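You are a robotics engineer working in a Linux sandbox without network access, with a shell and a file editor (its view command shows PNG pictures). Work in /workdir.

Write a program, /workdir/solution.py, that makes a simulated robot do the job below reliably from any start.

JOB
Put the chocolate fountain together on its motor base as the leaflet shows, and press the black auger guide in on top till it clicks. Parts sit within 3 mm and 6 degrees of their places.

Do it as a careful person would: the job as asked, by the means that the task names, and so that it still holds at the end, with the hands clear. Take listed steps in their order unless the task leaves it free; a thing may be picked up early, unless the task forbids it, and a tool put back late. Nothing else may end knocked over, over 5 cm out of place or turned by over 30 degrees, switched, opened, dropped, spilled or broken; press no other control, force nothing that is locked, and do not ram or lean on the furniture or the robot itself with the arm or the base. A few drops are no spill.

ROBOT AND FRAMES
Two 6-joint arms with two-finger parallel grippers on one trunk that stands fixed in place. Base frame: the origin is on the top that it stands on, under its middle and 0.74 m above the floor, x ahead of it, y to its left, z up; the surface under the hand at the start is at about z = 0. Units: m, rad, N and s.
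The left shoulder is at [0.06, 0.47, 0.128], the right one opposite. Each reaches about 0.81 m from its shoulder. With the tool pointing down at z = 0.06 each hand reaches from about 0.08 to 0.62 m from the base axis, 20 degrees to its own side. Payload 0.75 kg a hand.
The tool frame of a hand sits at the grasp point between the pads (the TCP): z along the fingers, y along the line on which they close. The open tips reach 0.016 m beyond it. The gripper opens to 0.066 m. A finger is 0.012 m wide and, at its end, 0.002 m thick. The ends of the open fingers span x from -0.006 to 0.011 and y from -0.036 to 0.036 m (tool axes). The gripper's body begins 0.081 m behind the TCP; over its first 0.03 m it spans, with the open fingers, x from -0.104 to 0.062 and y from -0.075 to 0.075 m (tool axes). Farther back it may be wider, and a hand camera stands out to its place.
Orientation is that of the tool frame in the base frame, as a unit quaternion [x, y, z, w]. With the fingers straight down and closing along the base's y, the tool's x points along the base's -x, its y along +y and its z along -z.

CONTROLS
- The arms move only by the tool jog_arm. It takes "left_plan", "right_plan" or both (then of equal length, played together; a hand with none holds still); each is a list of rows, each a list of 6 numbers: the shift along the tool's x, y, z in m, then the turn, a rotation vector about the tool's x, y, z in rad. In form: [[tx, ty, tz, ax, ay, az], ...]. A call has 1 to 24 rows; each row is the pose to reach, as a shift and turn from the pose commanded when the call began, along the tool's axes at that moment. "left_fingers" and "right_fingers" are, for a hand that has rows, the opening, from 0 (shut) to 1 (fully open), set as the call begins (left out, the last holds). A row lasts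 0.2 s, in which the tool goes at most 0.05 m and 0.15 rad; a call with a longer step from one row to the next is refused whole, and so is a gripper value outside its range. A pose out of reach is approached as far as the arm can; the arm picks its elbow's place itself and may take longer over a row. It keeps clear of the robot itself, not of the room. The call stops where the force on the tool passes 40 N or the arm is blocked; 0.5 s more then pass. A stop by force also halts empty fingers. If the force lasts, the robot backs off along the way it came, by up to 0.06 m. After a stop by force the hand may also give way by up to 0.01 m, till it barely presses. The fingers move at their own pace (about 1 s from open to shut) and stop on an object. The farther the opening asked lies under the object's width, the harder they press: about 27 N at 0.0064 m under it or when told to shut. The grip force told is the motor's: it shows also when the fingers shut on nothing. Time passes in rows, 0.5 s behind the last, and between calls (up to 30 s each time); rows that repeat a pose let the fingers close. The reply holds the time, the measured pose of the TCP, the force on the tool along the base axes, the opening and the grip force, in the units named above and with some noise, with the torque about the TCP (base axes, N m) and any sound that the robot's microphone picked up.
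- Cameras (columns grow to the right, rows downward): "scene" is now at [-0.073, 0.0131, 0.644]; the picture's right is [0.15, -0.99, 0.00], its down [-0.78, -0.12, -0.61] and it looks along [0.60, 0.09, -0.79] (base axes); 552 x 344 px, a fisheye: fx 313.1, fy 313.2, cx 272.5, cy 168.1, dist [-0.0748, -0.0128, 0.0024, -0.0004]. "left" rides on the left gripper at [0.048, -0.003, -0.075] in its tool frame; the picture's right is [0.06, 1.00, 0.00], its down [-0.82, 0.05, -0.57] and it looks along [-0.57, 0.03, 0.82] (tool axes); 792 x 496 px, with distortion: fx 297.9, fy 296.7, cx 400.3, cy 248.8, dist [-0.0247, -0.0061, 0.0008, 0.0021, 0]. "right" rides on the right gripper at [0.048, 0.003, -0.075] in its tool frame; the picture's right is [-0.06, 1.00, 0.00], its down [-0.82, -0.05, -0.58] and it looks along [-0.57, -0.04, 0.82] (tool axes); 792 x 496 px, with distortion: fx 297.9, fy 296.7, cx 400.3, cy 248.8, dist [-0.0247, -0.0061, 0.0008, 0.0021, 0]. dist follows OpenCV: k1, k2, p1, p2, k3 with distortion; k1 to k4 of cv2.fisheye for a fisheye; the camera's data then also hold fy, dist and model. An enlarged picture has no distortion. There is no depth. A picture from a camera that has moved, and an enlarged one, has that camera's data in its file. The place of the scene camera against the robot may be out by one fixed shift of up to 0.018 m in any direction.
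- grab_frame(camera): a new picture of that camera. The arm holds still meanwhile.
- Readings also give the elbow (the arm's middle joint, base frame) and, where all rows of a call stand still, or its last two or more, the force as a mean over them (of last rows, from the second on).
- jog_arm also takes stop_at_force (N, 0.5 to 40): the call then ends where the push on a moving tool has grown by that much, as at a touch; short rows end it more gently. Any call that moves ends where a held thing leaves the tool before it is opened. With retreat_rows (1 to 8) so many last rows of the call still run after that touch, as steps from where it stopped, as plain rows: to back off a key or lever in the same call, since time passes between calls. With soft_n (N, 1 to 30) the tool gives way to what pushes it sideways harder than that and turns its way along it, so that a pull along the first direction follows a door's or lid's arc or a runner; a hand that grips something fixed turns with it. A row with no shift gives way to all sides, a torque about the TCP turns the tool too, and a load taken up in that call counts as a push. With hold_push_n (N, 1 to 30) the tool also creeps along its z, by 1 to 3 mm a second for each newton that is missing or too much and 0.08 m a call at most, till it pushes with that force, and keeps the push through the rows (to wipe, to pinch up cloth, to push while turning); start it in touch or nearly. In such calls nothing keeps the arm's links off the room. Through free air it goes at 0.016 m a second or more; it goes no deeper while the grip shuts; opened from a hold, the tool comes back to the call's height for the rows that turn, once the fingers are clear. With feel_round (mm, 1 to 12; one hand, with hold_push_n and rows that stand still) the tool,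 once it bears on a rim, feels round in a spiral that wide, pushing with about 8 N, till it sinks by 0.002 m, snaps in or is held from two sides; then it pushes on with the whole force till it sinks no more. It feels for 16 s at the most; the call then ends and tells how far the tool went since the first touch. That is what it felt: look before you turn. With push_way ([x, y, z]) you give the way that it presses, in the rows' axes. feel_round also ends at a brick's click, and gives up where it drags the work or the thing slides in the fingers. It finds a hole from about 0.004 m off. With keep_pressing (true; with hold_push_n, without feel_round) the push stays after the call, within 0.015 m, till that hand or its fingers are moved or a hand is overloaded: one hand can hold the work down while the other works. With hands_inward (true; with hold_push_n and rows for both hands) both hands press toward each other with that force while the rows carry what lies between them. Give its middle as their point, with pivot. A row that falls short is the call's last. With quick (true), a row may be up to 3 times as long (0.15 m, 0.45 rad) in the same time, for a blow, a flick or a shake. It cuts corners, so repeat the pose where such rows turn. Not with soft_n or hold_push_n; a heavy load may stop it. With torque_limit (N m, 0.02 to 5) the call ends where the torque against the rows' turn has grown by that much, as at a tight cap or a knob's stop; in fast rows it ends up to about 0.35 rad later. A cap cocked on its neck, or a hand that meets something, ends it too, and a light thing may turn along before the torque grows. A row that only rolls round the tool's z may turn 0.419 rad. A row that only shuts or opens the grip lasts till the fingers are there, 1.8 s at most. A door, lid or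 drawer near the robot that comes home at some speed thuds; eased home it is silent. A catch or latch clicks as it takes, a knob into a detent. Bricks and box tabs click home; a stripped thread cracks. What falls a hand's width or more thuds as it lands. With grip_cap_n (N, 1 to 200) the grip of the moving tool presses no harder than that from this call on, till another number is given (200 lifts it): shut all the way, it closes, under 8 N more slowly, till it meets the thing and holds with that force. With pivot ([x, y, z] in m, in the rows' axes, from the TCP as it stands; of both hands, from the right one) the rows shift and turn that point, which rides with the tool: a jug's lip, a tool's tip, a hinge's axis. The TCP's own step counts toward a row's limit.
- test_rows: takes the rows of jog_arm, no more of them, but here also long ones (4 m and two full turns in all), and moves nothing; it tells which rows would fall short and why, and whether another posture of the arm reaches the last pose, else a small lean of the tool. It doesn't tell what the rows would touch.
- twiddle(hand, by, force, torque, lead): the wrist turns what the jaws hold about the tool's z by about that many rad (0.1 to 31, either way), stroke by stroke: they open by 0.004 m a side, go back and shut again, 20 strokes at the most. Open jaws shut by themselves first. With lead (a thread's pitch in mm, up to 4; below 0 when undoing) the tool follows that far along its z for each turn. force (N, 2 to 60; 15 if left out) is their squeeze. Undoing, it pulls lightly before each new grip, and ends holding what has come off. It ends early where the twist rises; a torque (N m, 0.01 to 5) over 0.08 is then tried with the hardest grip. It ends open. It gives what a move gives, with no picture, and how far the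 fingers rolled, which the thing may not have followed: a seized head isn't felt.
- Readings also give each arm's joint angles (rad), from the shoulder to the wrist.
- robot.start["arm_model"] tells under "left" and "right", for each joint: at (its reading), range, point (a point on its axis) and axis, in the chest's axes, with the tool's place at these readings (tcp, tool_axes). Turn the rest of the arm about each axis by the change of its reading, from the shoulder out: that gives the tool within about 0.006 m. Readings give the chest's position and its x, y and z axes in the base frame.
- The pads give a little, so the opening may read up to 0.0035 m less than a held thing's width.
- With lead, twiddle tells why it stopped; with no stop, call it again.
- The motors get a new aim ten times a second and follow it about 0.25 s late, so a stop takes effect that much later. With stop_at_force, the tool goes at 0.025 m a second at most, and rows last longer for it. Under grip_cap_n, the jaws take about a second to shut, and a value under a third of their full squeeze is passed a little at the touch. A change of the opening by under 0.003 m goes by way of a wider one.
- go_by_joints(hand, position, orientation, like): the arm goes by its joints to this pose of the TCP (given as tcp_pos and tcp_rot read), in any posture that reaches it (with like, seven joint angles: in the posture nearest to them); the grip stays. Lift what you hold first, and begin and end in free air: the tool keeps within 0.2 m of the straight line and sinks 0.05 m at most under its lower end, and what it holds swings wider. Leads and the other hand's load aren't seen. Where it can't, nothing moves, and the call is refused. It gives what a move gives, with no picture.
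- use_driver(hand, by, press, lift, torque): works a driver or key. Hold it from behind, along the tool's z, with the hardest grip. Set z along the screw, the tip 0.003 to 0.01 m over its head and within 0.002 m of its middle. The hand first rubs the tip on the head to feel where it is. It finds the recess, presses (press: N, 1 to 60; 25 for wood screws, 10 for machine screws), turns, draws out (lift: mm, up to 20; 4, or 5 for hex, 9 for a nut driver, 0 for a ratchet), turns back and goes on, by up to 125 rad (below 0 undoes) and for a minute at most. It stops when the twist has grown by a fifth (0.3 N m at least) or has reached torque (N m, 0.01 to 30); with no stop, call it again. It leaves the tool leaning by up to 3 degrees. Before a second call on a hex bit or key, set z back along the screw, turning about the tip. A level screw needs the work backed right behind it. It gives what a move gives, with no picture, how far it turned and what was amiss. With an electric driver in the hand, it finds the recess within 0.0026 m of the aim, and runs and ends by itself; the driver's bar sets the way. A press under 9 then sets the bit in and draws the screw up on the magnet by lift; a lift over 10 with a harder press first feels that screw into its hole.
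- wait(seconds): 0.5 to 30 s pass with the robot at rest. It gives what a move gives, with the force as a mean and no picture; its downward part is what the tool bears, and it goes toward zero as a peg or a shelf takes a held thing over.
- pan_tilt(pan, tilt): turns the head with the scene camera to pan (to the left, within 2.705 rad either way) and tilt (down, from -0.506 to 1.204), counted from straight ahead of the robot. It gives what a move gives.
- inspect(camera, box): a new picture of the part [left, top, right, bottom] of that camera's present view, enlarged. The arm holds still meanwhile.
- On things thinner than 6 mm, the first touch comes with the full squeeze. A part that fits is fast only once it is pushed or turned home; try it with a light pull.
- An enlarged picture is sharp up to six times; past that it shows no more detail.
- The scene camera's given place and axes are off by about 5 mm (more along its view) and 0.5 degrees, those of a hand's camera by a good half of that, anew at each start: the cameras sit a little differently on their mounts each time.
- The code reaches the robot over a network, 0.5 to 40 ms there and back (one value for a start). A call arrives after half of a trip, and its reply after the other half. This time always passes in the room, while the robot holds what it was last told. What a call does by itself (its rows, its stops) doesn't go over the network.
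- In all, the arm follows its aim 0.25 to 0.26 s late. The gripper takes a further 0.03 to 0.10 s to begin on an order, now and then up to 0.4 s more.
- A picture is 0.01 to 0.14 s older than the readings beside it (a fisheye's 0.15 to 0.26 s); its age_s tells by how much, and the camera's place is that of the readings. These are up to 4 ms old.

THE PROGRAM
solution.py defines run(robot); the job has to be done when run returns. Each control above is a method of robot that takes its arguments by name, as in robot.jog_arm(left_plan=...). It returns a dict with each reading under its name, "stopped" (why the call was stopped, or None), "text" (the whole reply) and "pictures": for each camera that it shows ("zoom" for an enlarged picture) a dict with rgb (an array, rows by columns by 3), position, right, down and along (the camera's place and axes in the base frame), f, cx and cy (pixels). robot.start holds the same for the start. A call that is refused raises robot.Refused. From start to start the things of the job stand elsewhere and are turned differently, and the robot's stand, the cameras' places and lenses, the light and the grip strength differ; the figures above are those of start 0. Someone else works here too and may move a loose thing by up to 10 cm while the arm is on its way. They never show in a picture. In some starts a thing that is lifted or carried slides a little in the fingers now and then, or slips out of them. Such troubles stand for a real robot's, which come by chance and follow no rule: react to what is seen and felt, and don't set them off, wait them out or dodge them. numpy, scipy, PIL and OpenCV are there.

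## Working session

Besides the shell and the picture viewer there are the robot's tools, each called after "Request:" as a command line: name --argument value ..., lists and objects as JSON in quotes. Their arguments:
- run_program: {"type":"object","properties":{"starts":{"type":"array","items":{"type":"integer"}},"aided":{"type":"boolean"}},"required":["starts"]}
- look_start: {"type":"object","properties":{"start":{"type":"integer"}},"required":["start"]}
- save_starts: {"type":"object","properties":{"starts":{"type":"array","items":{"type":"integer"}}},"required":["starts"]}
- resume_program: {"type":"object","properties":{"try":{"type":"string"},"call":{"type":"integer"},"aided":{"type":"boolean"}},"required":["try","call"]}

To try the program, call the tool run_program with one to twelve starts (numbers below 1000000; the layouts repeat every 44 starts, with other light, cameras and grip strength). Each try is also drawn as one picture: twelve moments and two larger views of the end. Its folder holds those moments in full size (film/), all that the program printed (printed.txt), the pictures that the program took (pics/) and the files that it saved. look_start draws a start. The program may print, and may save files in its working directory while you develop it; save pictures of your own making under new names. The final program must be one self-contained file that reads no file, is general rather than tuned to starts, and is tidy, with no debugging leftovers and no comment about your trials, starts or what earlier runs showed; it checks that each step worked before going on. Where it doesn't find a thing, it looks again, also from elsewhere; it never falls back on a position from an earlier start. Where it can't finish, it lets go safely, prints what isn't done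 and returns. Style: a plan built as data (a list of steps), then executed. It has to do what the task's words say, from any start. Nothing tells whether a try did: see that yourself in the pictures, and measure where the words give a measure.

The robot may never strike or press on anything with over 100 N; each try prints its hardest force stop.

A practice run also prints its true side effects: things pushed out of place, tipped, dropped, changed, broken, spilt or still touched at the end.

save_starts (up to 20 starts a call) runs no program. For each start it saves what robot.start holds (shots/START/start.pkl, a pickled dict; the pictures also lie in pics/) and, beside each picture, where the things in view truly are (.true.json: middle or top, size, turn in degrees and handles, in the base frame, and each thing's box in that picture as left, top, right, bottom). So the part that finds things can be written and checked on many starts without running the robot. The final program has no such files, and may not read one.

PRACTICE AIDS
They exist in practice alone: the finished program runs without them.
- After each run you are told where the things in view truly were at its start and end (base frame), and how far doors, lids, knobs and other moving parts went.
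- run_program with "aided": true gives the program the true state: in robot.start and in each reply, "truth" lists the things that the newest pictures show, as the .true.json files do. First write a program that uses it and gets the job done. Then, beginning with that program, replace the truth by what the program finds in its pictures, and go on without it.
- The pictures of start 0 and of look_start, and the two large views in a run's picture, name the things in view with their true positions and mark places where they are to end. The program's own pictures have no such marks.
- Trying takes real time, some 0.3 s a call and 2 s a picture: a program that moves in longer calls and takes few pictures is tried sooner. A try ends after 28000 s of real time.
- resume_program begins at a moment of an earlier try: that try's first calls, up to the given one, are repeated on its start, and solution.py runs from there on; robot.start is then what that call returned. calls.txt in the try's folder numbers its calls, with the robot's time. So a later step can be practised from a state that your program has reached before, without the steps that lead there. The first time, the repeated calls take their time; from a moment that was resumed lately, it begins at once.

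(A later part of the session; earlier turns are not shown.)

Request:
run_program --starts '[0,1,2,3,9,12,18,21]' --aided true

```text
start 0: the program ran to its end; ended at 169 s after 160 calls; force stops 0; side effects: none; picture: runs/031_start0/film.png
truly, at the start (base frame, m): fountain motor base middle [0.295, 0.152, 0.046], turned -89.0 degrees; fountain basin middle [0.399, 0.389, 0.021], turned -87.0 degrees; auger middle [0.159, 0.272, 0.083], turned -104.0 degrees; fountain column middle [0.138, 0.089, 0.074], turned -140.0 degrees; large tier middle [0.413, -0.191, 0.017], turned 14.0 degrees; medium tier middle [0.431, -0.009, 0.017], turned -101.0 degrees; small tier middle [0.166, -0.171, 0.017], turned 79.0 degrees; crown middle [0.225, -0.042, 0.011], turned -163.0 degrees; auger guide middle [0.412, 0.186, 0.017], turned -71.0 degrees; auger stand middle [0.159, 0.272, 0.015], turned -104.0 degrees; leaflet middle [0.619, 0.11, 0.133], turned -90.0 degrees; purple tea tin middle [0.345, -0.34, 0.03], turned -65.0 degrees; green tea tin middle [0.435, -0.34, 0.03], turned -92.0 degrees
truly, at the end (base frame, m): fountain motor base middle [0.295, 0.151, 0.046], turned -89.0 degrees; fountain basin middle [0.295, 0.151, 0.083], turned -135.0 degrees; auger middle [0.248, 0.269, 0.016], turned 74.0 degrees; fountain column middle [0.138, 0.089, 0.074], turned -140.0 degrees; large tier middle [0.413, -0.191, 0.017], turned 14.0 degrees; medium tier middle [0.431, -0.009, 0.017], turned -101.0 degrees; small tier middle [0.166, -0.171, 0.017], turned 79.0 degrees; crown middle [0.225, -0.042, 0.011], turned -163.0 degrees; auger guide middle [0.412, 0.186, 0.017], turned -71.0 degrees; purple tea tin middle [0.345, -0.34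, 0.03], turned -65.0 degrees; red tea tin middle [0.345, -0.425, 0.03], turned -74.0 degrees; green tea tin middle [0.435, -0.34, 0.03], turned -92.0 degrees; tea scoop middle [0.245, -0.43, 0.009], turned -90.0 degrees; yellow tea tin middle [0.435, -0.425, 0.03], turned -101.0 degrees; auger stand middle [0.159, 0.269, 0.015], turned -104.0 degrees; blue tea tin middle [0.345, -0.51, 0.03], turned -83.0 degrees
Trouble: dropped.
Trouble: the auger is out of reach.
Trouble: the auger is out of reach.
Trouble: the auger is out of reach.

start 1: the program ran to its end; ended at 595 s after 330 calls; force stops 0; side effects: none; picture: runs/031_start1/film.png
truly, at the start (base frame, m): fountain motor base middle [0.249, 0.136, 0.046], turned -98.0 degrees; fountain basin middle [0.296, 0.355, 0.021], turned -92.0 degrees; auger middle [-0.007, 0.261, 0.083], turned -110.0 degrees; fountain column middle [0.063, 0.103, 0.074], turned 116.0 degrees; large tier middle [0.293, -0.177, 0.017], turned -101.0 degrees; medium tier middle [0.34, -0.015, 0.017], turned -90.0 degrees; small tier middle [0.137, -0.195, 0.017], turned 5.0 degrees; crown middle [0.111, -0.023, 0.011], turned 39.0 degrees; auger guide middle [0.139, 0.299, 0.017], turned -133.0 degrees; black tea tin middle [0.335, -0.51, 0.03], turned -110.0 degrees; yellow tea tin middle [0.335, -0.425, 0.03], turned -101.0 degrees; green tea tin middle [0.335, -0.34, 0.03], turned -92.0 degrees; blue tea tin middle [0.245, -0.51, 0.03], turned -83.0 degrees; red tea tin middle [0.245, -0.425, 0.03], turned -74.0 degrees; purple tea tin middle [0.245, -0.34, 0.03], turned -65.0 degrees; leaflet middle [0.519, -0.68, 0.133], turned -90.0 degrees
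truly, at the end (base frame, m): fountain motor base middle [0.249, 0.136, 0.046], turned -98.0 degrees; fountain basin middle [0.249, 0.136, 0.083], turned -121.0 degrees; auger middle [0.249, 0.136, 0.145], turned -130.0 degrees; fountain column middle [0.066, -0.157, 0.026], turned -179.0 degrees; large tier middle [0.293, -0.177, 0.017], turned -101.0 degrees; medium tier middle [0.34, -0.015, 0.017], turned -90.0 degrees; small tier middle [0.137, -0.195, 0.017], turned 5.0 degrees; crown middle [0.134, -0.052, 0.011], turned -2.0 degrees; auger guide middle [0.139, 0.299, 0.017], turned -133.0 degrees; green tea tin middle [0.335, -0.34, 0.03], turned -92.0 degrees; purple tea tin middle [0.245, -0.34, 0.03], turned -65.0 degrees; yellow tea tin middle [0.335, -0.425, 0.03], turned -101.0 degrees; red tea tin middle [0.245, -0.425, 0.03], turned -74.0 degrees; black tea tin middle [0.335, -0.51, 0.03], turned -110.0 degrees; blue tea tin middle [0.245, -0.51, 0.03], turned -83.0 degrees; tea scoop middle [0.145, -0.43, 0.009], turned -90.0 degrees
Trouble: the left arm didn't get there: stopped in row 10 (left hand): the held thing left the tool; the commanded pose is now the measured one.
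Trouble: dropped.
Trouble: the column isn't to be seen.
Trouble: the right arm didn't get there: stopped in row 15 (right hand): the held thing left the tool; the commanded pose is now the measured one.
Trouble: the column is out of reach.

start 2: the program ran to its end; ended at 694 s after 592 calls; force stops 0; side effects: none; picture: runs/031_start2/film.png
truly, at the start (base frame, m): fountain motor base middle [0.37, 0.057, 0.046], turned 84.0 degrees; fountain basin middle [0.405, 0.26, 0.021], turned -90.0 degrees; auger middle [0.116, 0.252, 0.083], turned -111.0 degrees; fountain column middle [0.141, 0.023, 0.074], turned 159.0 degrees; large tier middle [0.402, -0.285, 0.017], turned -103.0 degrees; medium tier middle [0.413, -0.104, 0.017], turned -90.0 degrees; small tier middle [0.133, -0.301, 0.017], turned 97.0 degrees; crown middle [0.248, -0.166, 0.011], turned -164.0 degrees; auger guide middle [0.228, 0.014, 0.017], turned 66.0 degrees; leaflet middle [0.617, -0.006, 0.133], turned -90.0 degrees; purple tea tin middle [0.345, -0.44, 0.03], turned -65.0 degrees; auger stand middle [0.116, 0.252, 0.015], turned -111.0 degrees; green tea tin middle [0.435, -0.44, 0.03], turned -92.0 degrees; red tea tin middle [0.345, -0.525, 0.03], turned -74.0 degrees; yellow tea tin middle [0.435, -0.525, 0.03], turned -101.0 degrees; tea scoop middle [0.245, -0.53, 0.009], turned -90.0 degrees
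truly, at the end (base frame, m): fountain motor base middle [0.371, 0.057, 0.046], turned 84.0 degrees; fountain basin middle [0.371, 0.057, 0.083], turned -120.0 degrees; fountain column middle [0.371, 0.057, 0.14], turned -174.0 degrees; large tier middle [0.372, 0.057, 0.124], turned -61.0 degrees; medium tier middle [0.371, 0.057, 0.15], turned -83.0 degrees; small tier middle [0.372, 0.057, 0.176], turned -22.0 degrees; crown middle [0.371, 0.057, 0.211], turned -163.0 degrees; auger guide middle [0.371, 0.057, 0.223], turned 22.0 degrees; purple tea tin middle [0.345, -0.44, 0.03], turned -65.0 degrees; green tea tin middle [0.435, -0.44, 0.03], turned -92.0 degrees; red tea tin middle [0.345, -0.525, 0.03], turned -74.0 degrees; yellow tea tin middle [0.435, -0.525, 0.03], turned -101.0 degrees; tea scoop middle [0.245, -0.53, 0.009], turned -90.0 degrees; auger stand middle [0.117, 0.251, 0.015], turned -111.0 degrees; blue tea tin middle [0.345, -0.61, 0.03], turned -83.0 degrees; black tea tin middle [0.435, -0.61, 0.03], turned -110.0 degrees
Trouble: dropped.
Trouble: dropped.
Done: all parts sit in their places, and the auger guide has clicked.

start 3: the program ran to its end; ended at 835 s after 722 calls; force stops 0; side effects: none; picture: runs/031_start3/film.png
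truly, at the start (base frame, m): fountain motor base middle [0.223, 0.036, 0.046], turned 176.0 degrees; fountain basin middle [0.383, 0.26, 0.021], turned -87.0 degrees; auger middle [0.164, 0.197, 0.083], turned -112.0 degrees; fountain column middle [0.381, 0.01, 0.074], turned -124.0 degrees; large tier middle [0.497, -0.316, 0.017], turned -11.0 degrees; medium tier middle [0.413, -0.122, 0.017], turned -94.0 degrees; small tier middle [0.272, -0.251, 0.017], turned 114.0 degrees; crown middle [0.041, -0.138, 0.011], turned 175.0 degrees; auger guide middle [0.269, -0.122, 0.017], turned -78.0 degrees; purple tea tin middle [0.345, -0.44, 0.03], turned -65.0 degrees; green tea tin middle [0.435, -0.44, 0.03], turned -92.0 degrees; auger stand middle [0.164, 0.197, 0.015], turned -112.0 degrees; red tea tin middle [0.345, -0.525, 0.03], turned -74.0 degrees; yellow tea tin middle [0.435, -0.525, 0.03], turned -101.0 degrees; leaflet middle [0.619, 0.01, 0.133], turned -90.0 degrees; tea scoop middle [0.245, -0.53, 0.009], turned -90.0 degrees
truly, at the end (base frame, m): fountain motor base middle [0.223, 0.036, 0.046], turned 176.0 degrees; fountain basin middle [0.223, 0.037, 0.083], turned -120.0 degrees; auger middle [0.224, 0.036, 0.145], turned -118.0 degrees; fountain column middle [0.224, 0.037, 0.14], turned -54.0 degrees; large tier middle [0.224, 0.037, 0.124], turned 29.0 degrees; medium tier middle [0.224, 0.037, 0.15], turned -79.0 degrees; small tier middle [0.224, 0.037, 0.176], turned 131.0 degrees; crown middle [0.224, 0.037, 0.211], turned -153.0 degrees; auger guide middle [0.224, 0.037, 0.223], turned -49.0 degrees; purple tea tin middle [0.345, -0.44, 0.03], turned -65.0 degrees; green tea tin middle [0.435, -0.44, 0.03], turned -92.0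 degrees; auger stand middle [0.164, 0.197, 0.015], turned -112.0 degrees; red tea tin middle [0.345, -0.525, 0.03], turned -74.0 degrees; tea scoop middle [0.245, -0.53, 0.009], turned -90.0 degrees; yellow tea tin middle [0.435, -0.525, 0.03], turned -101.0 degrees; blue tea tin middle [0.345, -0.61, 0.03], turned -83.0 degrees
Trouble: dropped.
Trouble: dropped.
Trouble: dropped.
Done: all parts sit in their places, and the auger guide has clicked.

start 9: the program ran to its end; ended at 534 s after 499 calls; force stops 0; side effects: none; picture: runs/031_start9/film.png
truly, at the start (base frame, m): fountain motor base middle [0.168, 0.032, 0.046], turned -96.0 degrees; fountain basin middle [0.348, 0.282, 0.021], turned -91.0 degrees; auger middle [0.126, 0.325, 0.083], turned -60.0 degrees; fountain column middle [0.175, 0.203, 0.074], turned -7.0 degrees; large tier middle [0.457, -0.244, 0.017], turned 178.0 degrees; medium tier middle [0.373, 0.016, 0.017], turned -104.0 degrees; small tier middle [0.101, -0.153, 0.017], turned 99.0 degrees; crown middle [0.265, -0.182, 0.011], turned 152.0 degrees; auger guide middle [0.389, 0.135, 0.017], turned 74.0 degrees; leaflet middle [0.569, 0.06, 0.133], turned -90.0 degrees; auger stand middle [0.126, 0.325, 0.015], turned -60.0 degrees; purple tea tin middle [0.295, -0.39, 0.03], turned -65.0 degrees; green tea tin middle [0.385, -0.39, 0.03], turned -92.0 degrees
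truly, at the end (base frame, m): fountain motor base middle [0.168, 0.032, 0.046], turned -96.0 degrees; fountain basin middle [0.169, 0.032, 0.083], turned -122.0 degrees; auger middle [0.168, 0.032, 0.145], turned -152.0 degrees; fountain column middle [0.168, 0.032, 0.14], turned 3.0 degrees; large tier middle [0.275, -0.169, 0.028], turned -166.0 degrees; medium tier middle [0.373, 0.016, 0.017], turned -104.0 degrees; small tier middle [0.101, -0.153, 0.017], turned 99.0 degrees; crown middle [0.306, -0.126, 0.011], turned 178.0 degrees; auger guide middle [0.389, 0.135, 0.017], turned 74.0 degrees; purple tea tin middle [0.295, -0.39, 0.03], turned -65.0 degrees; green tea tin middle [0.385, -0.39, 0.03], turned -92.0 degrees; red tea tin middle [0.295, -0.475, 0.03], turned -74.0 degrees; yellow tea tin middle [0.385, -0.475, 0.03], turned -101.0 degrees; auger stand middle [0.126, 0.326, 0.015], turned -60.0 degrees; tea scoop middle [0.195, -0.48, 0.009], turned -90.0 degrees; blue tea tin middle [0.295, -0.56, 0.03], turned -83.0 degrees
Trouble: dropped.
Trouble: the large tier isn't where it was.
Trouble: dropped.
Trouble: the large tier isn't to be seen.
Trouble: the large tier isn't to be seen.

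start 12: the program ran to its end; ended at 240 s after 209 calls; force stops 0; side effects: none; picture: runs/031_start12/film.png
truly, at the start (base frame, m): fountain motor base middle [0.233, -0.016, 0.046], turned -10.0 degrees; fountain basin middle [0.403, 0.274, 0.021], turned -89.0 degrees; auger middle [0.182, 0.271, 0.083], turned -63.0 degrees; fountain column middle [0.375, 0.006, 0.074], turned -159.0 degrees; large tier middle [0.442, -0.31, 0.017], turned -87.0 degrees; medium tier middle [0.421, -0.145, 0.017], turned -90.0 degrees; small tier middle [0.3, -0.275, 0.017], turned -80.0 degrees; crown middle [0.124, -0.199, 0.011], turned -11.0 degrees; auger guide middle [0.374, 0.094, 0.017], turned -153.0 degrees; leaflet middle [0.619, 0.01, 0.133], turned -90.0 degrees; auger stand middle [0.182, 0.271, 0.015], turned -63.0 degrees; purple tea tin middle [0.345, -0.44, 0.03], turned -65.0 degrees; green tea tin middle [0.435, -0.44, 0.03], turned -92.0 degrees; red tea tin middle [0.345, -0.525, 0.03], turned -74.0 degrees; tea scoop middle [0.245, -0.53, 0.009], turned -90.0 degrees; yellow tea tin middle [0.435, -0.525, 0.03], turned -101.0 degrees
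truly, at the end (base frame, m): fountain motor base middle [0.233, -0.016, 0.046], turned -10.0 degrees; fountain basin middle [0.234, -0.016, 0.083], turned -132.0 degrees; auger middle [0.227, -0.014, 0.148], turned 2.0 degrees; fountain column middle [0.267, -0.035, 0.145], turned -158.0 degrees; large tier middle [0.442, -0.31, 0.017], turned -87.0 degrees; medium tier middle [0.421, -0.145, 0.017], turned -90.0 degrees; small tier middle [0.3, -0.275, 0.017], turned -80.0 degrees; crown middle [0.124, -0.199, 0.011], turned -11.0 degrees; auger guide middle [0.374, 0.094, 0.017], turned -153.0 degrees; purple tea tin middle [0.345, -0.44, 0.03], turned -65.0 degrees; green tea tin middle [0.435, -0.44, 0.03], turned -92.0 degrees; auger stand middle [0.181, 0.271, 0.015], turned -63.0 degrees; red tea tin middle [0.345, -0.525, 0.03], turned -74.0 degrees; tea scoop middle [0.245, -0.53, 0.009], turned -90.0 degrees; yellow tea tin middle [0.435, -0.525, 0.03], turned -101.0 degrees; blue tea tin middle [0.345, -0.61, 0.03], turned -83.0 degrees
Trouble: dropped.
Trouble: the column is out of reach.
Trouble: the column is out of reach.
Trouble: the column is out of reach.

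start 18: the program ran to its end; ended at 634 s after 584 calls; force stops 0; side effects: none; picture: runs/031_start18/film.png
truly, at the start (base frame, m): fountain motor base middle [0.261, 0.021, 0.046], turned 70.0 degrees; fountain basin middle [0.392, 0.339, 0.021], turned -89.0 degrees; auger middle [0.203, 0.409, 0.083], turned -109.0 degrees; fountain column middle [0.065, 0.204, 0.074], turned 138.0 degrees; large tier middle [0.432, -0.194, 0.017], turned -86.0 degrees; medium tier middle [0.436, 0.001, 0.017], turned -85.0 degrees; small tier middle [0.289, -0.161, 0.017], turned -178.0 degrees; crown middle [0.394, 0.186, 0.011], turned 10.0 degrees; auger guide middle [0.101, -0.105, 0.017], turned -61.0 degrees; black tea tin middle [0.435, -0.51, 0.03], turned -110.0 degrees; yellow tea tin middle [0.435, -0.425, 0.03], turned -101.0 degrees; blue tea tin middle [0.345, -0.51, 0.03], turned -83.0 degrees; red tea tin middle [0.345, -0.425, 0.03], turned -74.0 degrees; green tea tin middle [0.435, -0.34, 0.03], turned -92.0 degrees; purple tea tin middle [0.345, -0.34, 0.03], turned -65.0 degrees; tea scoop middle [0.245, -0.43, 0.009], turned -90.0 degrees
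truly, at the end (base frame, m): fountain motor base middle [0.261, 0.021, 0.046], turned 70.0 degrees; fountain basin middle [0.262, 0.021, 0.083], turned -132.0 degrees; auger middle [0.261, 0.021, 0.145], turned -134.0 degrees; fountain column middle [0.262, 0.022, 0.14], turned 124.0 degrees; large tier middle [0.262, 0.022, 0.124], turned -54.0 degrees; medium tier middle [0.262, 0.022, 0.15], turned -124.0 degrees; small tier middle [0.262, 0.022, 0.176], turned -175.0 degrees; crown middle [0.262, 0.022, 0.211], turned -39.0 degrees; auger guide middle [0.262, 0.022, 0.223], turned -62.0 degrees; purple tea tin middle [0.345, -0.34, 0.03], turned -65.0 degrees; red tea tin middle [0.345, -0.425, 0.03], turned -74.0 degrees; green tea tin middle [0.435, -0.34, 0.03], turned -92.0 degrees; tea scoop middle [0.245, -0.43, 0.009], turned -90.0 degrees; auger stand middle [0.203, 0.409, 0.015], turned -109.0 degrees; yellow tea tin middle [0.435, -0.425, 0.03], turned -101.0 degrees; blue tea tin middle [0.345, -0.51, 0.03], turned -83.0 degrees
Trouble: the basin isn't where it was.
Trouble: dropped.
Trouble: the tower doesn't show.
Trouble: dropped.
Trouble: dropped.
Done: all parts sit in their places, and the auger guide has clicked.

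start 21: the program ran to its end; ended at 640 s after 624 calls; force stops 0; side effects: none; picture: runs/031_start21/film.png
truly, at the start (base frame, m): fountain motor base middle [0.26, 0.076, 0.046], turned -87.0 degrees; fountain basin middle [0.339, 0.322, 0.021], turned -90.0 degrees; auger middle [0.158, 0.252, 0.083], turned -66.0 degrees; fountain column middle [0.104, 0.044, 0.074], turned 88.0 degrees; large tier middle [0.433, -0.262, 0.017], turned -8.0 degrees; medium tier middle [0.342, -0.084, 0.017], turned -102.0 degrees; small tier middle [0.278, -0.29, 0.017], turned 172.0 degrees; crown middle [-0.008, -0.124, 0.011], turned 8.0 degrees; auger guide middle [0.231, -0.074, 0.017], turned 165.0 degrees; leaflet middle [0.569, 0.06, 0.133], turned -90.0 degrees; purple tea tin middle [0.295, -0.39, 0.03], turned -65.0 degrees; green tea tin middle [0.385, -0.39, 0.03], turned -92.0 degrees; auger stand middle [0.158, 0.252, 0.015], turned -66.0 degrees; red tea tin middle [0.295, -0.475, 0.03], turned -74.0 degrees; yellow tea tin middle [0.385, -0.475, 0.03], turned -101.0 degrees; tea scoop middle [0.195, -0.48, 0.009], turned -90.0 degrees
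truly, at the end (base frame, m): fountain motor base middle [0.26, 0.077, 0.046], turned -87.0 degrees; fountain basin middle [0.261, 0.077, 0.083], turned -133.0 degrees; auger middle [0.261, 0.076, 0.145], turned -71.0 degrees; fountain column middle [0.261, 0.077, 0.14], turned 103.0 degrees; large tier middle [0.262, 0.077, 0.124], turned 36.0 degrees; medium tier middle [0.261, 0.077, 0.15], turned -73.0 degrees; small tier middle [0.221, -0.093, 0.017], turned -154.0 degrees; crown middle [-0.008, -0.124, 0.011], turned 8.0 degrees; auger guide middle [0.282, -0.064, 0.017], turned 145.0 degrees; purple tea tin middle [0.295, -0.39, 0.03], turned -65.0 degrees; green tea tin middle [0.385, -0.39, 0.03], turned -92.0 degrees; red tea tin middle [0.295, -0.475, 0.03], turned -74.0 degrees; yellow tea tin middle [0.385, -0.475, 0.03], turned -101.0 degrees; auger stand middle [0.154, 0.251, 0.015], turned -66.0 degrees; tea scoop middle [0.195, -0.48, 0.009], turned -90.0 degrees; blue tea tin middle [0.295, -0.56, 0.03], turned -83.0 degrees
Trouble: dropped.
Trouble: dropped.
Trouble: the small tier isn't to be seen.
Trouble: the small tier isn't to be seen.
Trouble: the small tier isn't to be seen.
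```

```bash
cd /workdir; ./sum.py 031 | cut -c1-230
```

```text
031_start0 basin L p1 0.63 0.5/-0.5/6 | auger R p0 0.72  | again  p0 1.00  | again  p0 1.00  | again  p0 1.00  | again  p0 1.00 
      c113 MOVED DROP ('auger', 'tilt', 0.5) [164 277 197] tilt 1
      c115 TROUBLE Trouble: dropped.
      c138 TROUBLE Trouble: the auger is out of reach.
      c149 TROUBLE Trouble: the auger is out of reach.
      c160 TROUBLE Trouble: the auger is out of reach.
      c160 END real 411s
031_start1 basin L p0 0.69  | again L p1 0.61 1.2/-0.3/6 | auger R p1 0.58 0.5/0.2/2 | colum L p0 0.71  | again  p0 1.00  | again R p0 0.12 11.5/118.1/37 | again  p0 1.00  | again  p0 1.00 
      c33 MOVED leaflet [0.519, -0.68, 0.133] [0.517, 0.1, 0.133] tilt 0
      c46 STOPPED jog_arm stopped in row 10 (left hand): the held thing left the tool
      c47 TROUBLE Trouble: the left arm didn't get there: stopped in row 10 (left hand): the held thing left the tool; the commanded pose is now the measured one.
      c185 MOVED DROP ('column', 'tilt', -0.5) [64 101 194] tilt 28
      c186 MOVED crown [0.111, -0.023, 0.011] [0.135, -0.052, 0.011] tilt 1
      c187 TROUBLE Trouble: dropped.
      c270 TROUBLE Trouble: the column isn't to be seen.
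      c309 STOPPED jog_arm stopped in row 15 (right hand): the held thing left the tool
      c310 TROUBLE Trouble: the right arm didn't get there: stopped in row 15 (right hand): the held thing left the tool; the commanded pose is now the measured one.
      c330 TROUBLE Trouble: the column is out of reach.
      c330 END real 1308s
031_start12 basin L p1 0.60 0.7/-0.4/6 | auger L p1 0.52 0.7/0.1/2 | colum R p0 0.68  | again  p0 1.00  | again  p0 1.00  | again  p0 1.00  | again  p0 1.00 
      c167 MOVED DROP ('column', 'carry', 0.5) [312 -33 361] tilt 1
      c168 MOVED auger [0.233, -0.016, 0.145] [0.227, -0.014, 0.148] tilt 6
      c168 TEXT heard: thud
      c169 TROUBLE Trouble: dropped.
      c189 TROUBLE Trouble: the column is out of reach.
      c199 TROUBLE Trouble: the column is out of reach.
      c209 TROUBLE Trouble: the column is out of reach.
      c209 END real 485s
031_start18 basin L p0 0.18  | again L p1 0.64 0.4/-1.0/6 | auger L p1 0.57 0.4/0.2/2 | colum R p3 0.58 1.4/-0.4/5 | large R p2 0.63 0.9/-0.4/1 | mediu R p0 0.69  | again  p0 1.00  | again  p0 0.76 0.2/0.2/5 | small R p1 0.75 0.6/
      c34 MOVED fountain basin [0.392, 0.339, 0.021] [0.342, 0.361, 0.021] tilt 0
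      c39 TROUBLE Trouble: the basin isn't where it was.
      c336 MOVED DROP ('medium tier', 'carry', 1) [255 18 281] tilt 1
      c338 TROUBLE Trouble: dropped.
      c343 TROUBLE Trouble: the tower doesn't show.
      c421 MOVED crown [0.394, 0.186, 0.011] [0.397, 0.189, 0.011] tilt 0
      c423 MOVED DROP ('crown', 'tilt', 0.9) [391 183 74] tilt 51
      c425 TROUBLE Trouble: dropped.
      c511 MOVED DROP ('auger guide', 'carry', 0.4) [145 -83 173] tilt 1
      c512 TEXT heard: thud
      c513 TROUBLE Trouble: dropped.
      c576 TEXT heard: snap
      c584 TROUBLE Done: all parts sit in their places, and the auger guide has clicked.
      c584 END real 1102s
031_start2 basin L p1 0.50 0.7/-0.5/6 | auger R p0 0.75  | again L p1 0.58 0.2/0.0/2 | colum L p3 0.50 0.9/-0.1/4 | large R p2 0.53 0.9/-0.1/3 | mediu R p2 0.64 0.3/0.0/6 | small R p1 0.61 0.2/0.1/5 | crown L p0 0.61  | again L p1
      c99 MOVED DROP ('auger', 'lift', 0.7) [114 244 182] tilt 1
      c101 TROUBLE Trouble: dropped.
      c464 MOVED DROP ('crown', 'tilt', -0.9) [242 -171 75] tilt 14
      c466 TROUBLE Trouble: dropped.
      c584 TEXT heard: snap
      c592 TROUBLE Done: all parts sit in their places, and the auger guide has clicked.
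      c592 END real 1224s
031_start21 basin L p1 0.63 0.6/-0.5/8 | auger R p0 0.71  | again R p1 0.62 0.1/0.0/0 | colum L p3 0.59 0.7/-0.2/6 | large R p2 0.68 0.9/-0.4/3 | mediu R p2 0.72 0.1/0.2/7 | small R p0 0.79  | again  p0 1.00  | again  p0 0.28 1.8/
      c107 MOVED DROP ('auger', 'lift', 1) [165 258 204] tilt 0
      c109 TROUBLE Trouble: dropped.
      c409 MOVED DROP ('small tier', 'carry', 0.7) [269 -46 279] tilt 13
      c410 MOVED auger guide [0.231, -0.074, 0.017] [0.282, -0.064, 0.017] tilt 0
      c410 TEXT heard: thud
      c411 TROUBLE Trouble: dropped.
      c479 TROUBLE Trouble: the small tier isn't to be seen.
      c551 TROUBLE Trouble: the small tier isn't to be seen.
      c624 TROUBLE Trouble: the small tier isn't to be seen.
      c624 END real 1167s
031_start3 basin L p0 0.65  | again L p1 0.56 1.0/-0.5/8 | auger R p1 0.58 0.4/0.3/1 | colum L p0 0.67  | again LL p3 0.19 0.8/-0.3/6 | large R p3f1 0.64 0.6/-0.2/5 | mediu R p2 0.66 0.4/0.1/2 | small R p1 0.73 0.1/0.1/2 | crown L
      c53 MOVED DROP ('basin', 'carry', 0.6) [277 170 201] tilt 0
      c54 TEXT heard: thud
      c55 TROUBLE Trouble: dropped.
      c203 MOVED DROP ('column', 'lift', 1) [373 13 245] tilt 2
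      c205 TROUBLE Trouble: dropped.
      c616 MOVED DROP ('auger guide', 'tilt', -0.7) [266 -120 85] tilt 11
      c618 TROUBLE Trouble: dropped.
      c714 TEXT heard: snap
      c722 TROUBLE Done: all parts sit in their places, and the auger guide has clicked.
      c722 END real 1423s
031_start9 basin L p1 0.59 0.5/-0.1/5 | auger L p0 0.72  | again LL p1 0.57 0.4/0.4/3 | colum R p3 0.52 0.5/-0.2/2 | large R p0 0.09  | again R p0 0.59  | again  p0 1.00  | again  p0 0.27 5.0/-4.9/111 | again  p0 1.00 
      c101 MOVED DROP ('auger', 'carry', 0.5) [292 253 328] tilt 5
      c102 TEXT heard: thud
      c103 TROUBLE Trouble: dropped.
      c305 MOVED large tier [0.457, -0.244, 0.017] [0.402, -0.227, 0.017] tilt 0
      c310 TROUBLE Trouble: the large tier isn't where it was.
      c348 MOVED DROP ('large tier', 'carry', 0.5) [285 -147 266] tilt 0
      c349 MOVED crown [0.265, -0.182, 0.011] [0.306, -0.126, 0.011] tilt 0
      c349 TEXT heard: thud
      c350 TROUBLE Trouble: dropped.
      c422 TROUBLE Trouble: the large tier isn't to be seen.
      c499 TROUBLE Trouble: the large tier isn't to be seen.
      c499 END real 985s
```

```bash
cd /workdir; cat mont.py; ls runs/031_start0 runs/031_start0/film; for s in 0 1 9 12 21; do echo == $s; grep -E "candidates|confirm|TROUBLE|MOVED|see_on" runs/031_start$s/dbg.txt | sed -n '/DROP/,$p' | grep -v RIVAL | cut -c1-200 | awk 'NR<=26'; done
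```

```text
import sys,cv2,numpy as np,glob
def mont(files,cols,out,w=None,label=True):
    ims=[]
    for f in files:
        im=cv2.imread(f) if isinstance(f,str) else f
        if w: im=cv2.resize(im,(w,int(round(im.shape[0]*w/im.shape[1]))),interpolation=cv2.INTER_AREA if w<im.shape[1] else cv2.INTER_CUBIC)
        if label and isinstance(f,str): cv2.putText(im,f.split('/')[-1][:-4],(3,14),0,0.5,(0,255,255),1)
        ims.append(im)
    H=max(i.shape[0] for i in ims);W=max(i.shape[1] for i in ims)
    rows=(len(ims)+cols-1)//cols
    M=np.zeros((rows*H,cols*W,3),np.uint8)
    for k,im in enumerate(ims): M[k//cols*H:k//cols*H+im.shape[0],k%cols*W:k%cols*W+im.shape[1]]=im
    cv2.imwrite(out,M)
if __name__=='__main__':
    mont(sys.argv[4:],int(sys.argv[2]),sys.argv[1],int(sys.argv[3]) or None)
runs/031_start0:
calls.txt
dbg
dbg.txt
edges.npy
film
film.png
pics
printed.txt
solution.py
state_115.pkl
state_138.pkl
state_149.pkl
state_160.pkl
state_27.pkl
state_89.pkl

runs/031_start0/film:
00_0s.png
01_11s.png
02_22s.png
03_35s.png
04_48s.png
05_59s.png
06_72s.png
07_85s.png
08_98s.png
09_109s.png
10_128s.png
11_169s.png
== 0
c113 MOVED DROP ('auger', 'tilt', 0.5) [164 277 197] tilt 1
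c115 TROUBLE Trouble: dropped.
c122 #55 confirm large tier score 0.76 n357 moved [0.1 -0.0 -3.7 0.3 2.5] at [414 -185 13] tilt 0
c123 #56 confirm auger stand score 0.85 n148 moved [-0.4 -2.5 -2.2 -0.5 0.3] at [163 277 4] tilt 0
c124 #57 confirm small tier score 0.95 n342 moved [0.0 0.0 -2.0 -0.6 2.5] at [167 -164 14] tilt 0
c125 #58 confirm crown score 0.84 n410 moved [-0.0 0.0 -1.6 0.7 2.5] at [226 -35 9] tilt 0
c125 #59 confirm crown score 0.40 n380 moved [4.4 0.3 0.6 0.1 -0.3] at [230 -35 11] tilt 180
c126 #60 confirm medium tier score 0.83 n333 moved [-0.0 0.0 -3.5 0.3 2.8] at [432 -3 13] tilt 0
c127 #61 confirm column score 0.80 n792 moved [-0.2 -0.1 0.5 2.9 2.4] at [141 96 75] tilt 0
c129 #62 confirm auger score 0.08 n331 moved [7.4 -3.7 0.1 -0.6 -0.4] at [170 274 83] tilt 0
c136 #63 confirm auger score 0.08 n340 moved [1.6 -4.4 0.1 -0.0 0.2] at [164 273 83] tilt 0
c136 #64 candidates auger 1 0s 0.20[408 -405]0 0.19[324 -405]0 0.19[387 -464]0 0.19[307 -390]0 true [0.248, 0.269, 0.016]
c136 #65 candidates auger 336 56s 0.54[270 270]92 0.50[271 270]90 0.50[242 278]89 0.50[242 278]90 true [0.248, 0.269, 0.016]
c137 #66 confirm auger score 0.63 n281 moved [-21.4 4.8 2.7 8.1 26.4] at [249 276 13] tilt 93
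c137 #67 confirm auger score 0.56 n253 moved [-15.8 4.6 -0.5 8.5 27.4] at [254 274 14] tilt 87
c138 TROUBLE Trouble: the auger is out of reach.
c141 #70 confirm large tier score 0.75 n357 moved [-0.2 0.1 -3.4 0.5 2.7] at [414 -185 13] tilt 0
c142 #71 confirm auger stand score 0.84 n148 moved [0.1 0.2 -2.4 -0.7 0.5] at [163 277 4] tilt 0
c143 #72 confirm small tier score 0.95 n342 moved [0.0 -0.0 -2.0 -0.6 2.5] at [167 -164 14] tilt 0
c144 #73 confirm crown score 0.84 n410 moved [0.0 -0.0 -1.7 0.5 2.5] at [226 -35 9] tilt 0
c144 #74 confirm crown score 0.40 n379 moved [4.7 -1.6 -0.0 -0.0 -0.0] at [231 -37 10] tilt 180
c145 #75 confirm medium tier score 0.83 n333 moved [-0.0 0.0 -3.5 0.4 2.8] at [432 -3 13] tilt 0
c146 #76 confirm column score 0.80 n792 moved [-0.0 -0.0 0.5 2.9 2.4] at [141 96 75] tilt 0
c148 #77 confirm auger score 0.66 n299 moved [1.6 -0.6 0.7 1.4 4.5] at [251 276 14] tilt 94
c148 #78 confirm auger score 0.57 n273 moved [2.7 0.0 -0.9 1.8 5.8] at [252 276 13] tilt 86
c149 TROUBLE Trouble: the auger is out of reach.
== 1
c185 MOVED DROP ('column', 'tilt', -0.5) [64 101 194] tilt 28
c186 MOVED crown [0.111, -0.023, 0.011] [0.135, -0.052, 0.011] tilt 1
c187 TROUBLE Trouble: dropped.
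c192 #84 confirm auger stand score 0.91 n166 moved [-0.5 -0.4 -2.1 -0.6 0.2] at [-8 256 4] tilt 0
c193 #85 confirm small tier score 0.94 n332 moved [0.0 -0.0 -1.1 -0.9 2.8] at [138 -200 15] tilt 0
c194 #86 confirm large tier score 0.82 n392 moved [0.0 -0.0 -2.7 -0.4 1.4] at [295 -181 14] tilt 0
c195 #87 confirm auger guide score 0.73 n134 moved [0.1 0.1 0.4 0.1 -0.1] at [138 294 17] tilt 0
c195 #88 confirm auger guide score 0.48 n120 moved [-4.8 -6.6 -0.5 -0.3 0.2] at [133 288 16] tilt 180
c196 #89 confirm crown score 0.09 n448 moved [6.7 2.3 0.1 -0.0 0.2] at [118 -25 11] tilt 0
c196 #90 confirm crown score 0.09 n417 moved [-4.5 8.0 0.1 0.1 0.2] at [107 -19 11] tilt 180
c197 #91 confirm medium tier score 0.79 n346 moved [0.1 -0.0 -3.3 0.2 2.5] at [341 -18 13] tilt 0
c198 #92 confirm column score 0.04 n799 moved [-10.7 -9.6 -0.0 1.6 -0.2] at [53 89 74] tilt 0
c204 #93 candidates column 1 0s 0.23[2 -1]0 0.22[207 -375]0 0.22[3 -13]0 0.22[198 -364]0 true [0.072, -0.043, 0.027]
c205 #94 confirm column score 0.18 n886 moved [1.1 0.6 -0.0 0.3 -0.1] at [3 -1 74] tilt 0
c205 #95 candidates column 336 53s 0.30[57 -58]75 0.25[100 -87]37 0.24[102 -79]30 0.22[102 -71]27 true [0.072, -0.043, 0.027]
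c206 #96 confirm column score 0.25 n403 moved [1.6 -0.4 -4.2 -0.4 -33.6] at [58 -58 48] tilt 73
c206 #97 confirm column score 0.20 n328 moved [17.5 24.9 3.5 -6.3 18.9] at [74 -35 55] tilt 104
c213 #100 candidates column 1 1s 0.30[339 -441]0 0.29[331 -348]0 0.29[340 -459]0 0.25[265 -78]0 true [0.071, -0.044, 0.026]
c214 #101 confirm column score 0.19 n559 moved [2.3 -0.6 -0.8 -1.4 -2.4] at [341 -441 73] tilt 0
c214 #102 candidates column 336 48s 0.73[492 378]67 0.72[516 375]67 0.29[488 379]69 0.29[512 377]69 true [0.071, -0.044, 0.026]
c215 #103 confirm column score 0.11 n375 moved [29.5 -31.5 0.5 -10.5 -1.3] at [521 347 56] tilt 67
c215 #104 confirm column score 0.17 n129 moved [28.8 -27.8 0.6 34.4 -3.4] at [521 351 57] tilt 111
c223 #107 candidates column 1 1s 0.29[199 218]0 0.28[209 225]0 0.25[319 -379]0 0.24[45 145]0 true [0.071, -0.044, 0.026]
c224 #108 confirm column score 0.18 n354 moved [-1.6 -1.5 0.3 -0.2 -0.3] at [198 217 74] tilt 0
c224 #109 candidates column 336 58s 0.41[167 -258]42 0.40[176 -253]41 0.37[166 -257]40 0.35[156 -118]58 true [0.071, -0.044, 0.026]
c225 #110 confirm column score 0.38 n514 moved [1.1 -0.3 1.1 -2.2 4.7] at [169 -258 78] tilt 42
== 9
c101 MOVED DROP ('auger', 'carry', 0.5) [292 253 328] tilt 5
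c103 TROUBLE Trouble: dropped.
c108 #52 confirm crown score 0.84 n379 moved [-0.0 0.0 -1.9 0.9 0.8] at [262 -178 9] tilt 0
c108 #53 confirm crown score 0.40 n337 moved [4.8 -3.5 0.0 0.3 0.1] at [267 -181 11] tilt 180
c109 #54 confirm auger guide score 0.72 n150 moved [0.2 0.1 0.2 0.1 -0.5] at [384 139 17] tilt 0
c109 #55 confirm auger guide score 0.17 n131 moved [-0.3 -6.5 -0.1 -0.0 0.0] at [384 133 17] tilt 180
c110 #56 confirm column score 0.82 n685 moved [0.1 0.2 -1.6 3.2 -1.6] at [171 206 72] tilt 0
c111 #57 confirm large tier score 0.71 n332 moved [-0.1 0.0 -2.5 0.2 0.1] at [455 -238 14] tilt 0
c112 #58 confirm medium tier score 0.85 n309 moved [-0.1 0.0 -2.4 0.8 0.4] at [370 21 14] tilt 0
c113 #59 confirm auger stand score 0.86 n132 moved [0.6 1.3 -2.2 -0.6 0.1] at [122 330 4] tilt 0
c114 #60 confirm small tier score 0.95 n358 moved [0.0 -0.0 -2.9 0.6 0.0] at [99 -149 14] tilt 0
c121 #61 confirm auger score 0.07 n316 moved [4.1 -0.8 -0.0 0.8 0.8] at [126 329 83] tilt 0
c121 #62 candidates auger 1 0s 0.19[-13 -30]0 0.19[290 -455]0 0.18[-10 49]0 0.16[-7 -402]0 true [0.36, 0.314, 0.013]
c121 #63 candidates auger 336 57s 0.62[353 317]90 0.46[342 308]90 0.42[331 299]90 0.40[375 334]90 true [0.36, 0.314, 0.013]
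c122 #64 confirm auger score 0.79 n331 moved [2.2 1.5 -1.6 -2.2 2.8] at [356 319 11] tilt 90
c122 #65 confirm auger score 0.63 n351 moved [-9.0 -7.1 -1.9 -1.7 2.2] at [345 310 11] tilt 90
c157 #73 confirm crown score 0.84 n379 moved [-0.0 -0.0 -1.9 1.0 1.0] at [262 -178 9] tilt 0
c157 #74 confirm crown score 0.40 n337 moved [5.1 -3.6 -0.2 -0.0 0.2] at [268 -181 10] tilt 180
c158 #75 confirm auger guide score 0.73 n150 moved [0.0 0.0 0.1 0.2 -0.6] at [384 139 17] tilt 0
c158 #76 confirm auger guide score 0.17 n129 moved [1.5 -7.4 -0.3 -0.1 0.0] at [386 132 17] tilt 180
c159 #77 confirm column score 0.82 n685 moved [0.0 0.0 -1.6 3.4 -1.9] at [171 206 72] tilt 0
c160 #78 confirm large tier score 0.72 n332 moved [0.0 -0.0 -2.6 0.2 -0.0] at [455 -238 14] tilt 0
c161 #79 confirm medium tier score 0.85 n309 moved [0.0 -0.0 -2.4 0.8 0.4] at [370 21 14] tilt 0
c162 #80 confirm auger stand score 0.86 n135 moved [-0.0 0.0 -2.3 -0.6 0.2] at [122 330 4] tilt 0
c163 #81 confirm small tier score 0.95 n358 moved [0.0 0.0 -2.9 0.6 0.0] at [99 -149 14] tilt 0
c164 #82 confirm auger score 0.75 n351 moved [2.2 2.1 -4.8 -0.2 1.4] at [332 280 11] tilt 90
== 12
c167 MOVED DROP ('column', 'carry', 0.5) [312 -33 361] tilt 1
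c168 MOVED auger [0.233, -0.016, 0.145] [0.227, -0.014, 0.148] tilt 6
c169 TROUBLE Trouble: dropped.
c174 #70 confirm auger guide score 0.70 n149 moved [-0.0 0.0 0.3 0.2 -0.4] at [376 91 17] tilt 0
c174 #71 confirm auger guide score 0.34 n130 moved [-8.4 -1.7 -0.2 -0.0 0.0] at [368 89 17] tilt 180
c175 #72 confirm crown score 0.85 n387 moved [-0.0 0.0 -1.4 0.9 0.4] at [126 -199 9] tilt 0
c175 #73 confirm crown score 0.42 n358 moved [2.5 -3.8 0.6 0.1 -0.1] at [129 -203 11] tilt 180
c176 #74 confirm large tier score 0.68 n317 moved [-0.6 0.1 -2.5 1.2 0.4] at [443 -313 14] tilt 0
c177 #75 confirm medium tier score 0.75 n330 moved [-0.1 0.0 -2.2 0.9 0.8] at [423 -148 14] tilt 0
c178 #76 confirm auger stand score 0.86 n146 moved [-0.2 0.0 -1.9 -0.4 0.1] at [187 269 4] tilt 0
c179 #77 confirm small tier score 0.79 n280 moved [-0.0 0.0 -2.0 0.4 0.3] at [301 -277 14] tilt 0
c185 #78 candidates column 1 0s 0.26[353 -444]0 0.22[378 -472]0 0.21[282 -448]0 0.20[2 -9]0 true [0.267, -0.035, 0.145]
c186 #79 confirm column score 0.23 n462 moved [-1.8 2.3 -0.4 -0.4 0.4] at [351 -441 74] tilt 0
c187 #80 confirm column score 0.23 n462 moved [-1.7 2.2 -0.5 0.2 -0.0] at [351 -441 74] tilt 0
c187 #81 candidates column 336 53s 0.62[337 -49]33 0.62[324 -44]27 0.61[331 -47]30 0.60[326 -47]28 true [0.267, -0.035, 0.145]
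c188 #82 confirm column score 0.51 n320 moved [-3.2 3.3 -1.6 20.9 28.6] at [335 -47 72] tilt 31
c188 #83 confirm column score 0.35 n81 moved [-21.9 6.8 -1.7 -0.1 1.5] at [315 -42 71] tilt 148
c189 TROUBLE Trouble: the column is out of reach.
c192 #86 confirm auger guide score 0.69 n149 moved [0.0 -0.0 0.3 0.1 -0.4] at [376 91 17] tilt 0
c192 #87 confirm auger guide score 0.33 n130 moved [-8.4 -1.8 -0.2 -0.1 0.1] at [368 89 17] tilt 180
c193 #88 confirm crown score 0.85 n387 moved [0.0 -0.0 -1.5 1.1 0.5] at [126 -199 9] tilt 0
c193 #89 confirm crown score 0.41 n358 moved [2.5 -3.8 0.6 0.0 -0.3] at [129 -203 11] tilt 180
c194 #90 confirm large tier score 0.67 n317 moved [0.8 -0.2 -3.2 1.1 0.5] at [443 -313 13] tilt 0
c195 #91 confirm medium tier score 0.74 n330 moved [0.1 -0.0 -2.3 1.0 0.7] at [423 -148 14] tilt 0
c196 #92 confirm auger stand score 0.86 n146 moved [-0.0 -0.0 -1.9 -0.4 0.1] at [187 269 4] tilt 0
c197 #93 confirm small tier score 0.79 n280 moved [-0.1 0.0 -1.9 0.4 0.3] at [301 -277 15] tilt 0
== 21
c107 MOVED DROP ('auger', 'lift', 1) [165 258 204] tilt 0
c109 TROUBLE Trouble: dropped.
c114 #54 confirm column score 0.79 n830 moved [0.1 0.1 -0.2 2.7 1.8] at [112 50 74] tilt 0
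c115 #55 confirm large tier score 0.62 n338 moved [-0.1 0.1 -3.7 -0.0 2.4] at [441 -255 13] tilt 0
c116 #56 confirm auger guide score 0.74 n162 moved [0.1 -0.0 0.4 -0.1 -0.2] at [238 -66 17] tilt 0
c116 #57 confirm auger guide score 0.44 n146 moved [-6.5 1.5 -1.3 0.1 0.2] at [231 -65 16] tilt 180
c117 #58 confirm auger stand score 0.88 n153 moved [-1.6 0.1 -2.2 -0.4 0.4] at [164 259 4] tilt 0
c118 #59 confirm medium tier score 0.81 n343 moved [-0.0 0.0 -3.4 0.9 2.5] at [350 -77 13] tilt 0
c119 #60 confirm crown score 0.82 n447 moved [0.0 -0.0 -0.9 0.2 1.1] at [-0 -117 10] tilt 0
c119 #61 confirm crown score 0.39 n408 moved [2.1 -1.6 0.9 0.0 -0.2] at [2 -119 11] tilt 180
c120 #62 confirm small tier score 0.83 n283 moved [-0.1 0.1 -2.6 0.2 1.7] at [286 -283 14] tilt 0
c121 #63 confirm auger score 0.75 n336 moved [-2.6 0.2 -0.3 2.1 4.7] at [164 258 83] tilt 0
c176 #79 see_on_tower auger score 0.62 n729 moved [0.2 0.0 -0.6 26.1 -10.7] SEAT [-0.0 0.1 0.0 -0.4 -0.1] ERR [-1.0 0.1 0.0] tilt 0 A [0.2 0.0 -0.4] [-0.1 -0.4 -0.3]
c255 #102 see_on_tower column score 0.59 n1118 moved [0.5 0.5 -1.5 1.8 -6.1] SEAT [0.7 -0.2 -0.2 4.1 -4.0] ERR [0.4 -0.5 0.0] tilt 0 A [0.4 0.2 -0.6] [-0.6 0.7 -0.2]
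c324 #123 see_on_tower large tier score 0.68 n516 moved [-0.2 -0.2 -0.0 1.3 4.9] SEAT [0.6 0.7 -0.4 3.1 1.6] ERR [-0.3 -0.3 -1.0] tilt 0 A [-0.8 -1.2 1.0] [-0.4 -1.0 0.5]
c387 #142 see_on_tower medium tier score 0.73 n536 moved [-0.3 0.2 0.1 1.1 6.0] SEAT [-0.1 0.0 0.2 -0.8 6.5] ERR [-0.0 0.0 -0.4] tilt 0 A [-0.4 0.3 2.3] [-0.1 0.6 0.2]
c409 MOVED DROP ('small tier', 'carry', 0.7) [269 -46 279] tilt 13
c410 MOVED auger guide [0.231, -0.074, 0.017] [0.282, -0.064, 0.017] tilt 0
c411 TROUBLE Trouble: dropped.
c416 #151 confirm crown score 0.82 n448 moved [0.0 0.0 -0.9 0.1 1.0] at [-0 -117 10] tilt 0
c416 #152 confirm crown score 0.40 n408 moved [2.1 -1.7 1.1 0.1 -0.2] at [2 -119 12] tilt 180
c417 #153 confirm auger guide score 0.18 n162 moved [-6.3 5.7 0.2 -0.1 0.2] at [231 -61 17] tilt 0
c417 #154 confirm auger guide score 0.16 n147 moved [-6.2 0.2 0.0 0.1 -0.1] at [231 -66 17] tilt 180
c418 #155 confirm auger stand score 0.87 n152 moved [-2.1 -0.3 -2.9 -0.5 0.5] at [162 259 3] tilt 0
c424 #156 candidates small tier 1 0s 0.45[520 -61]0 0.44[512 -60]0 0.43[410 -396]0 0.42[317 -396]0 true [0.221, -0.093, 0.017]
c432 #159 candidates small tier 1 1s 0.35[308 -456]0 0.33[405 -459]0 true [0.221, -0.093, 0.017]
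```

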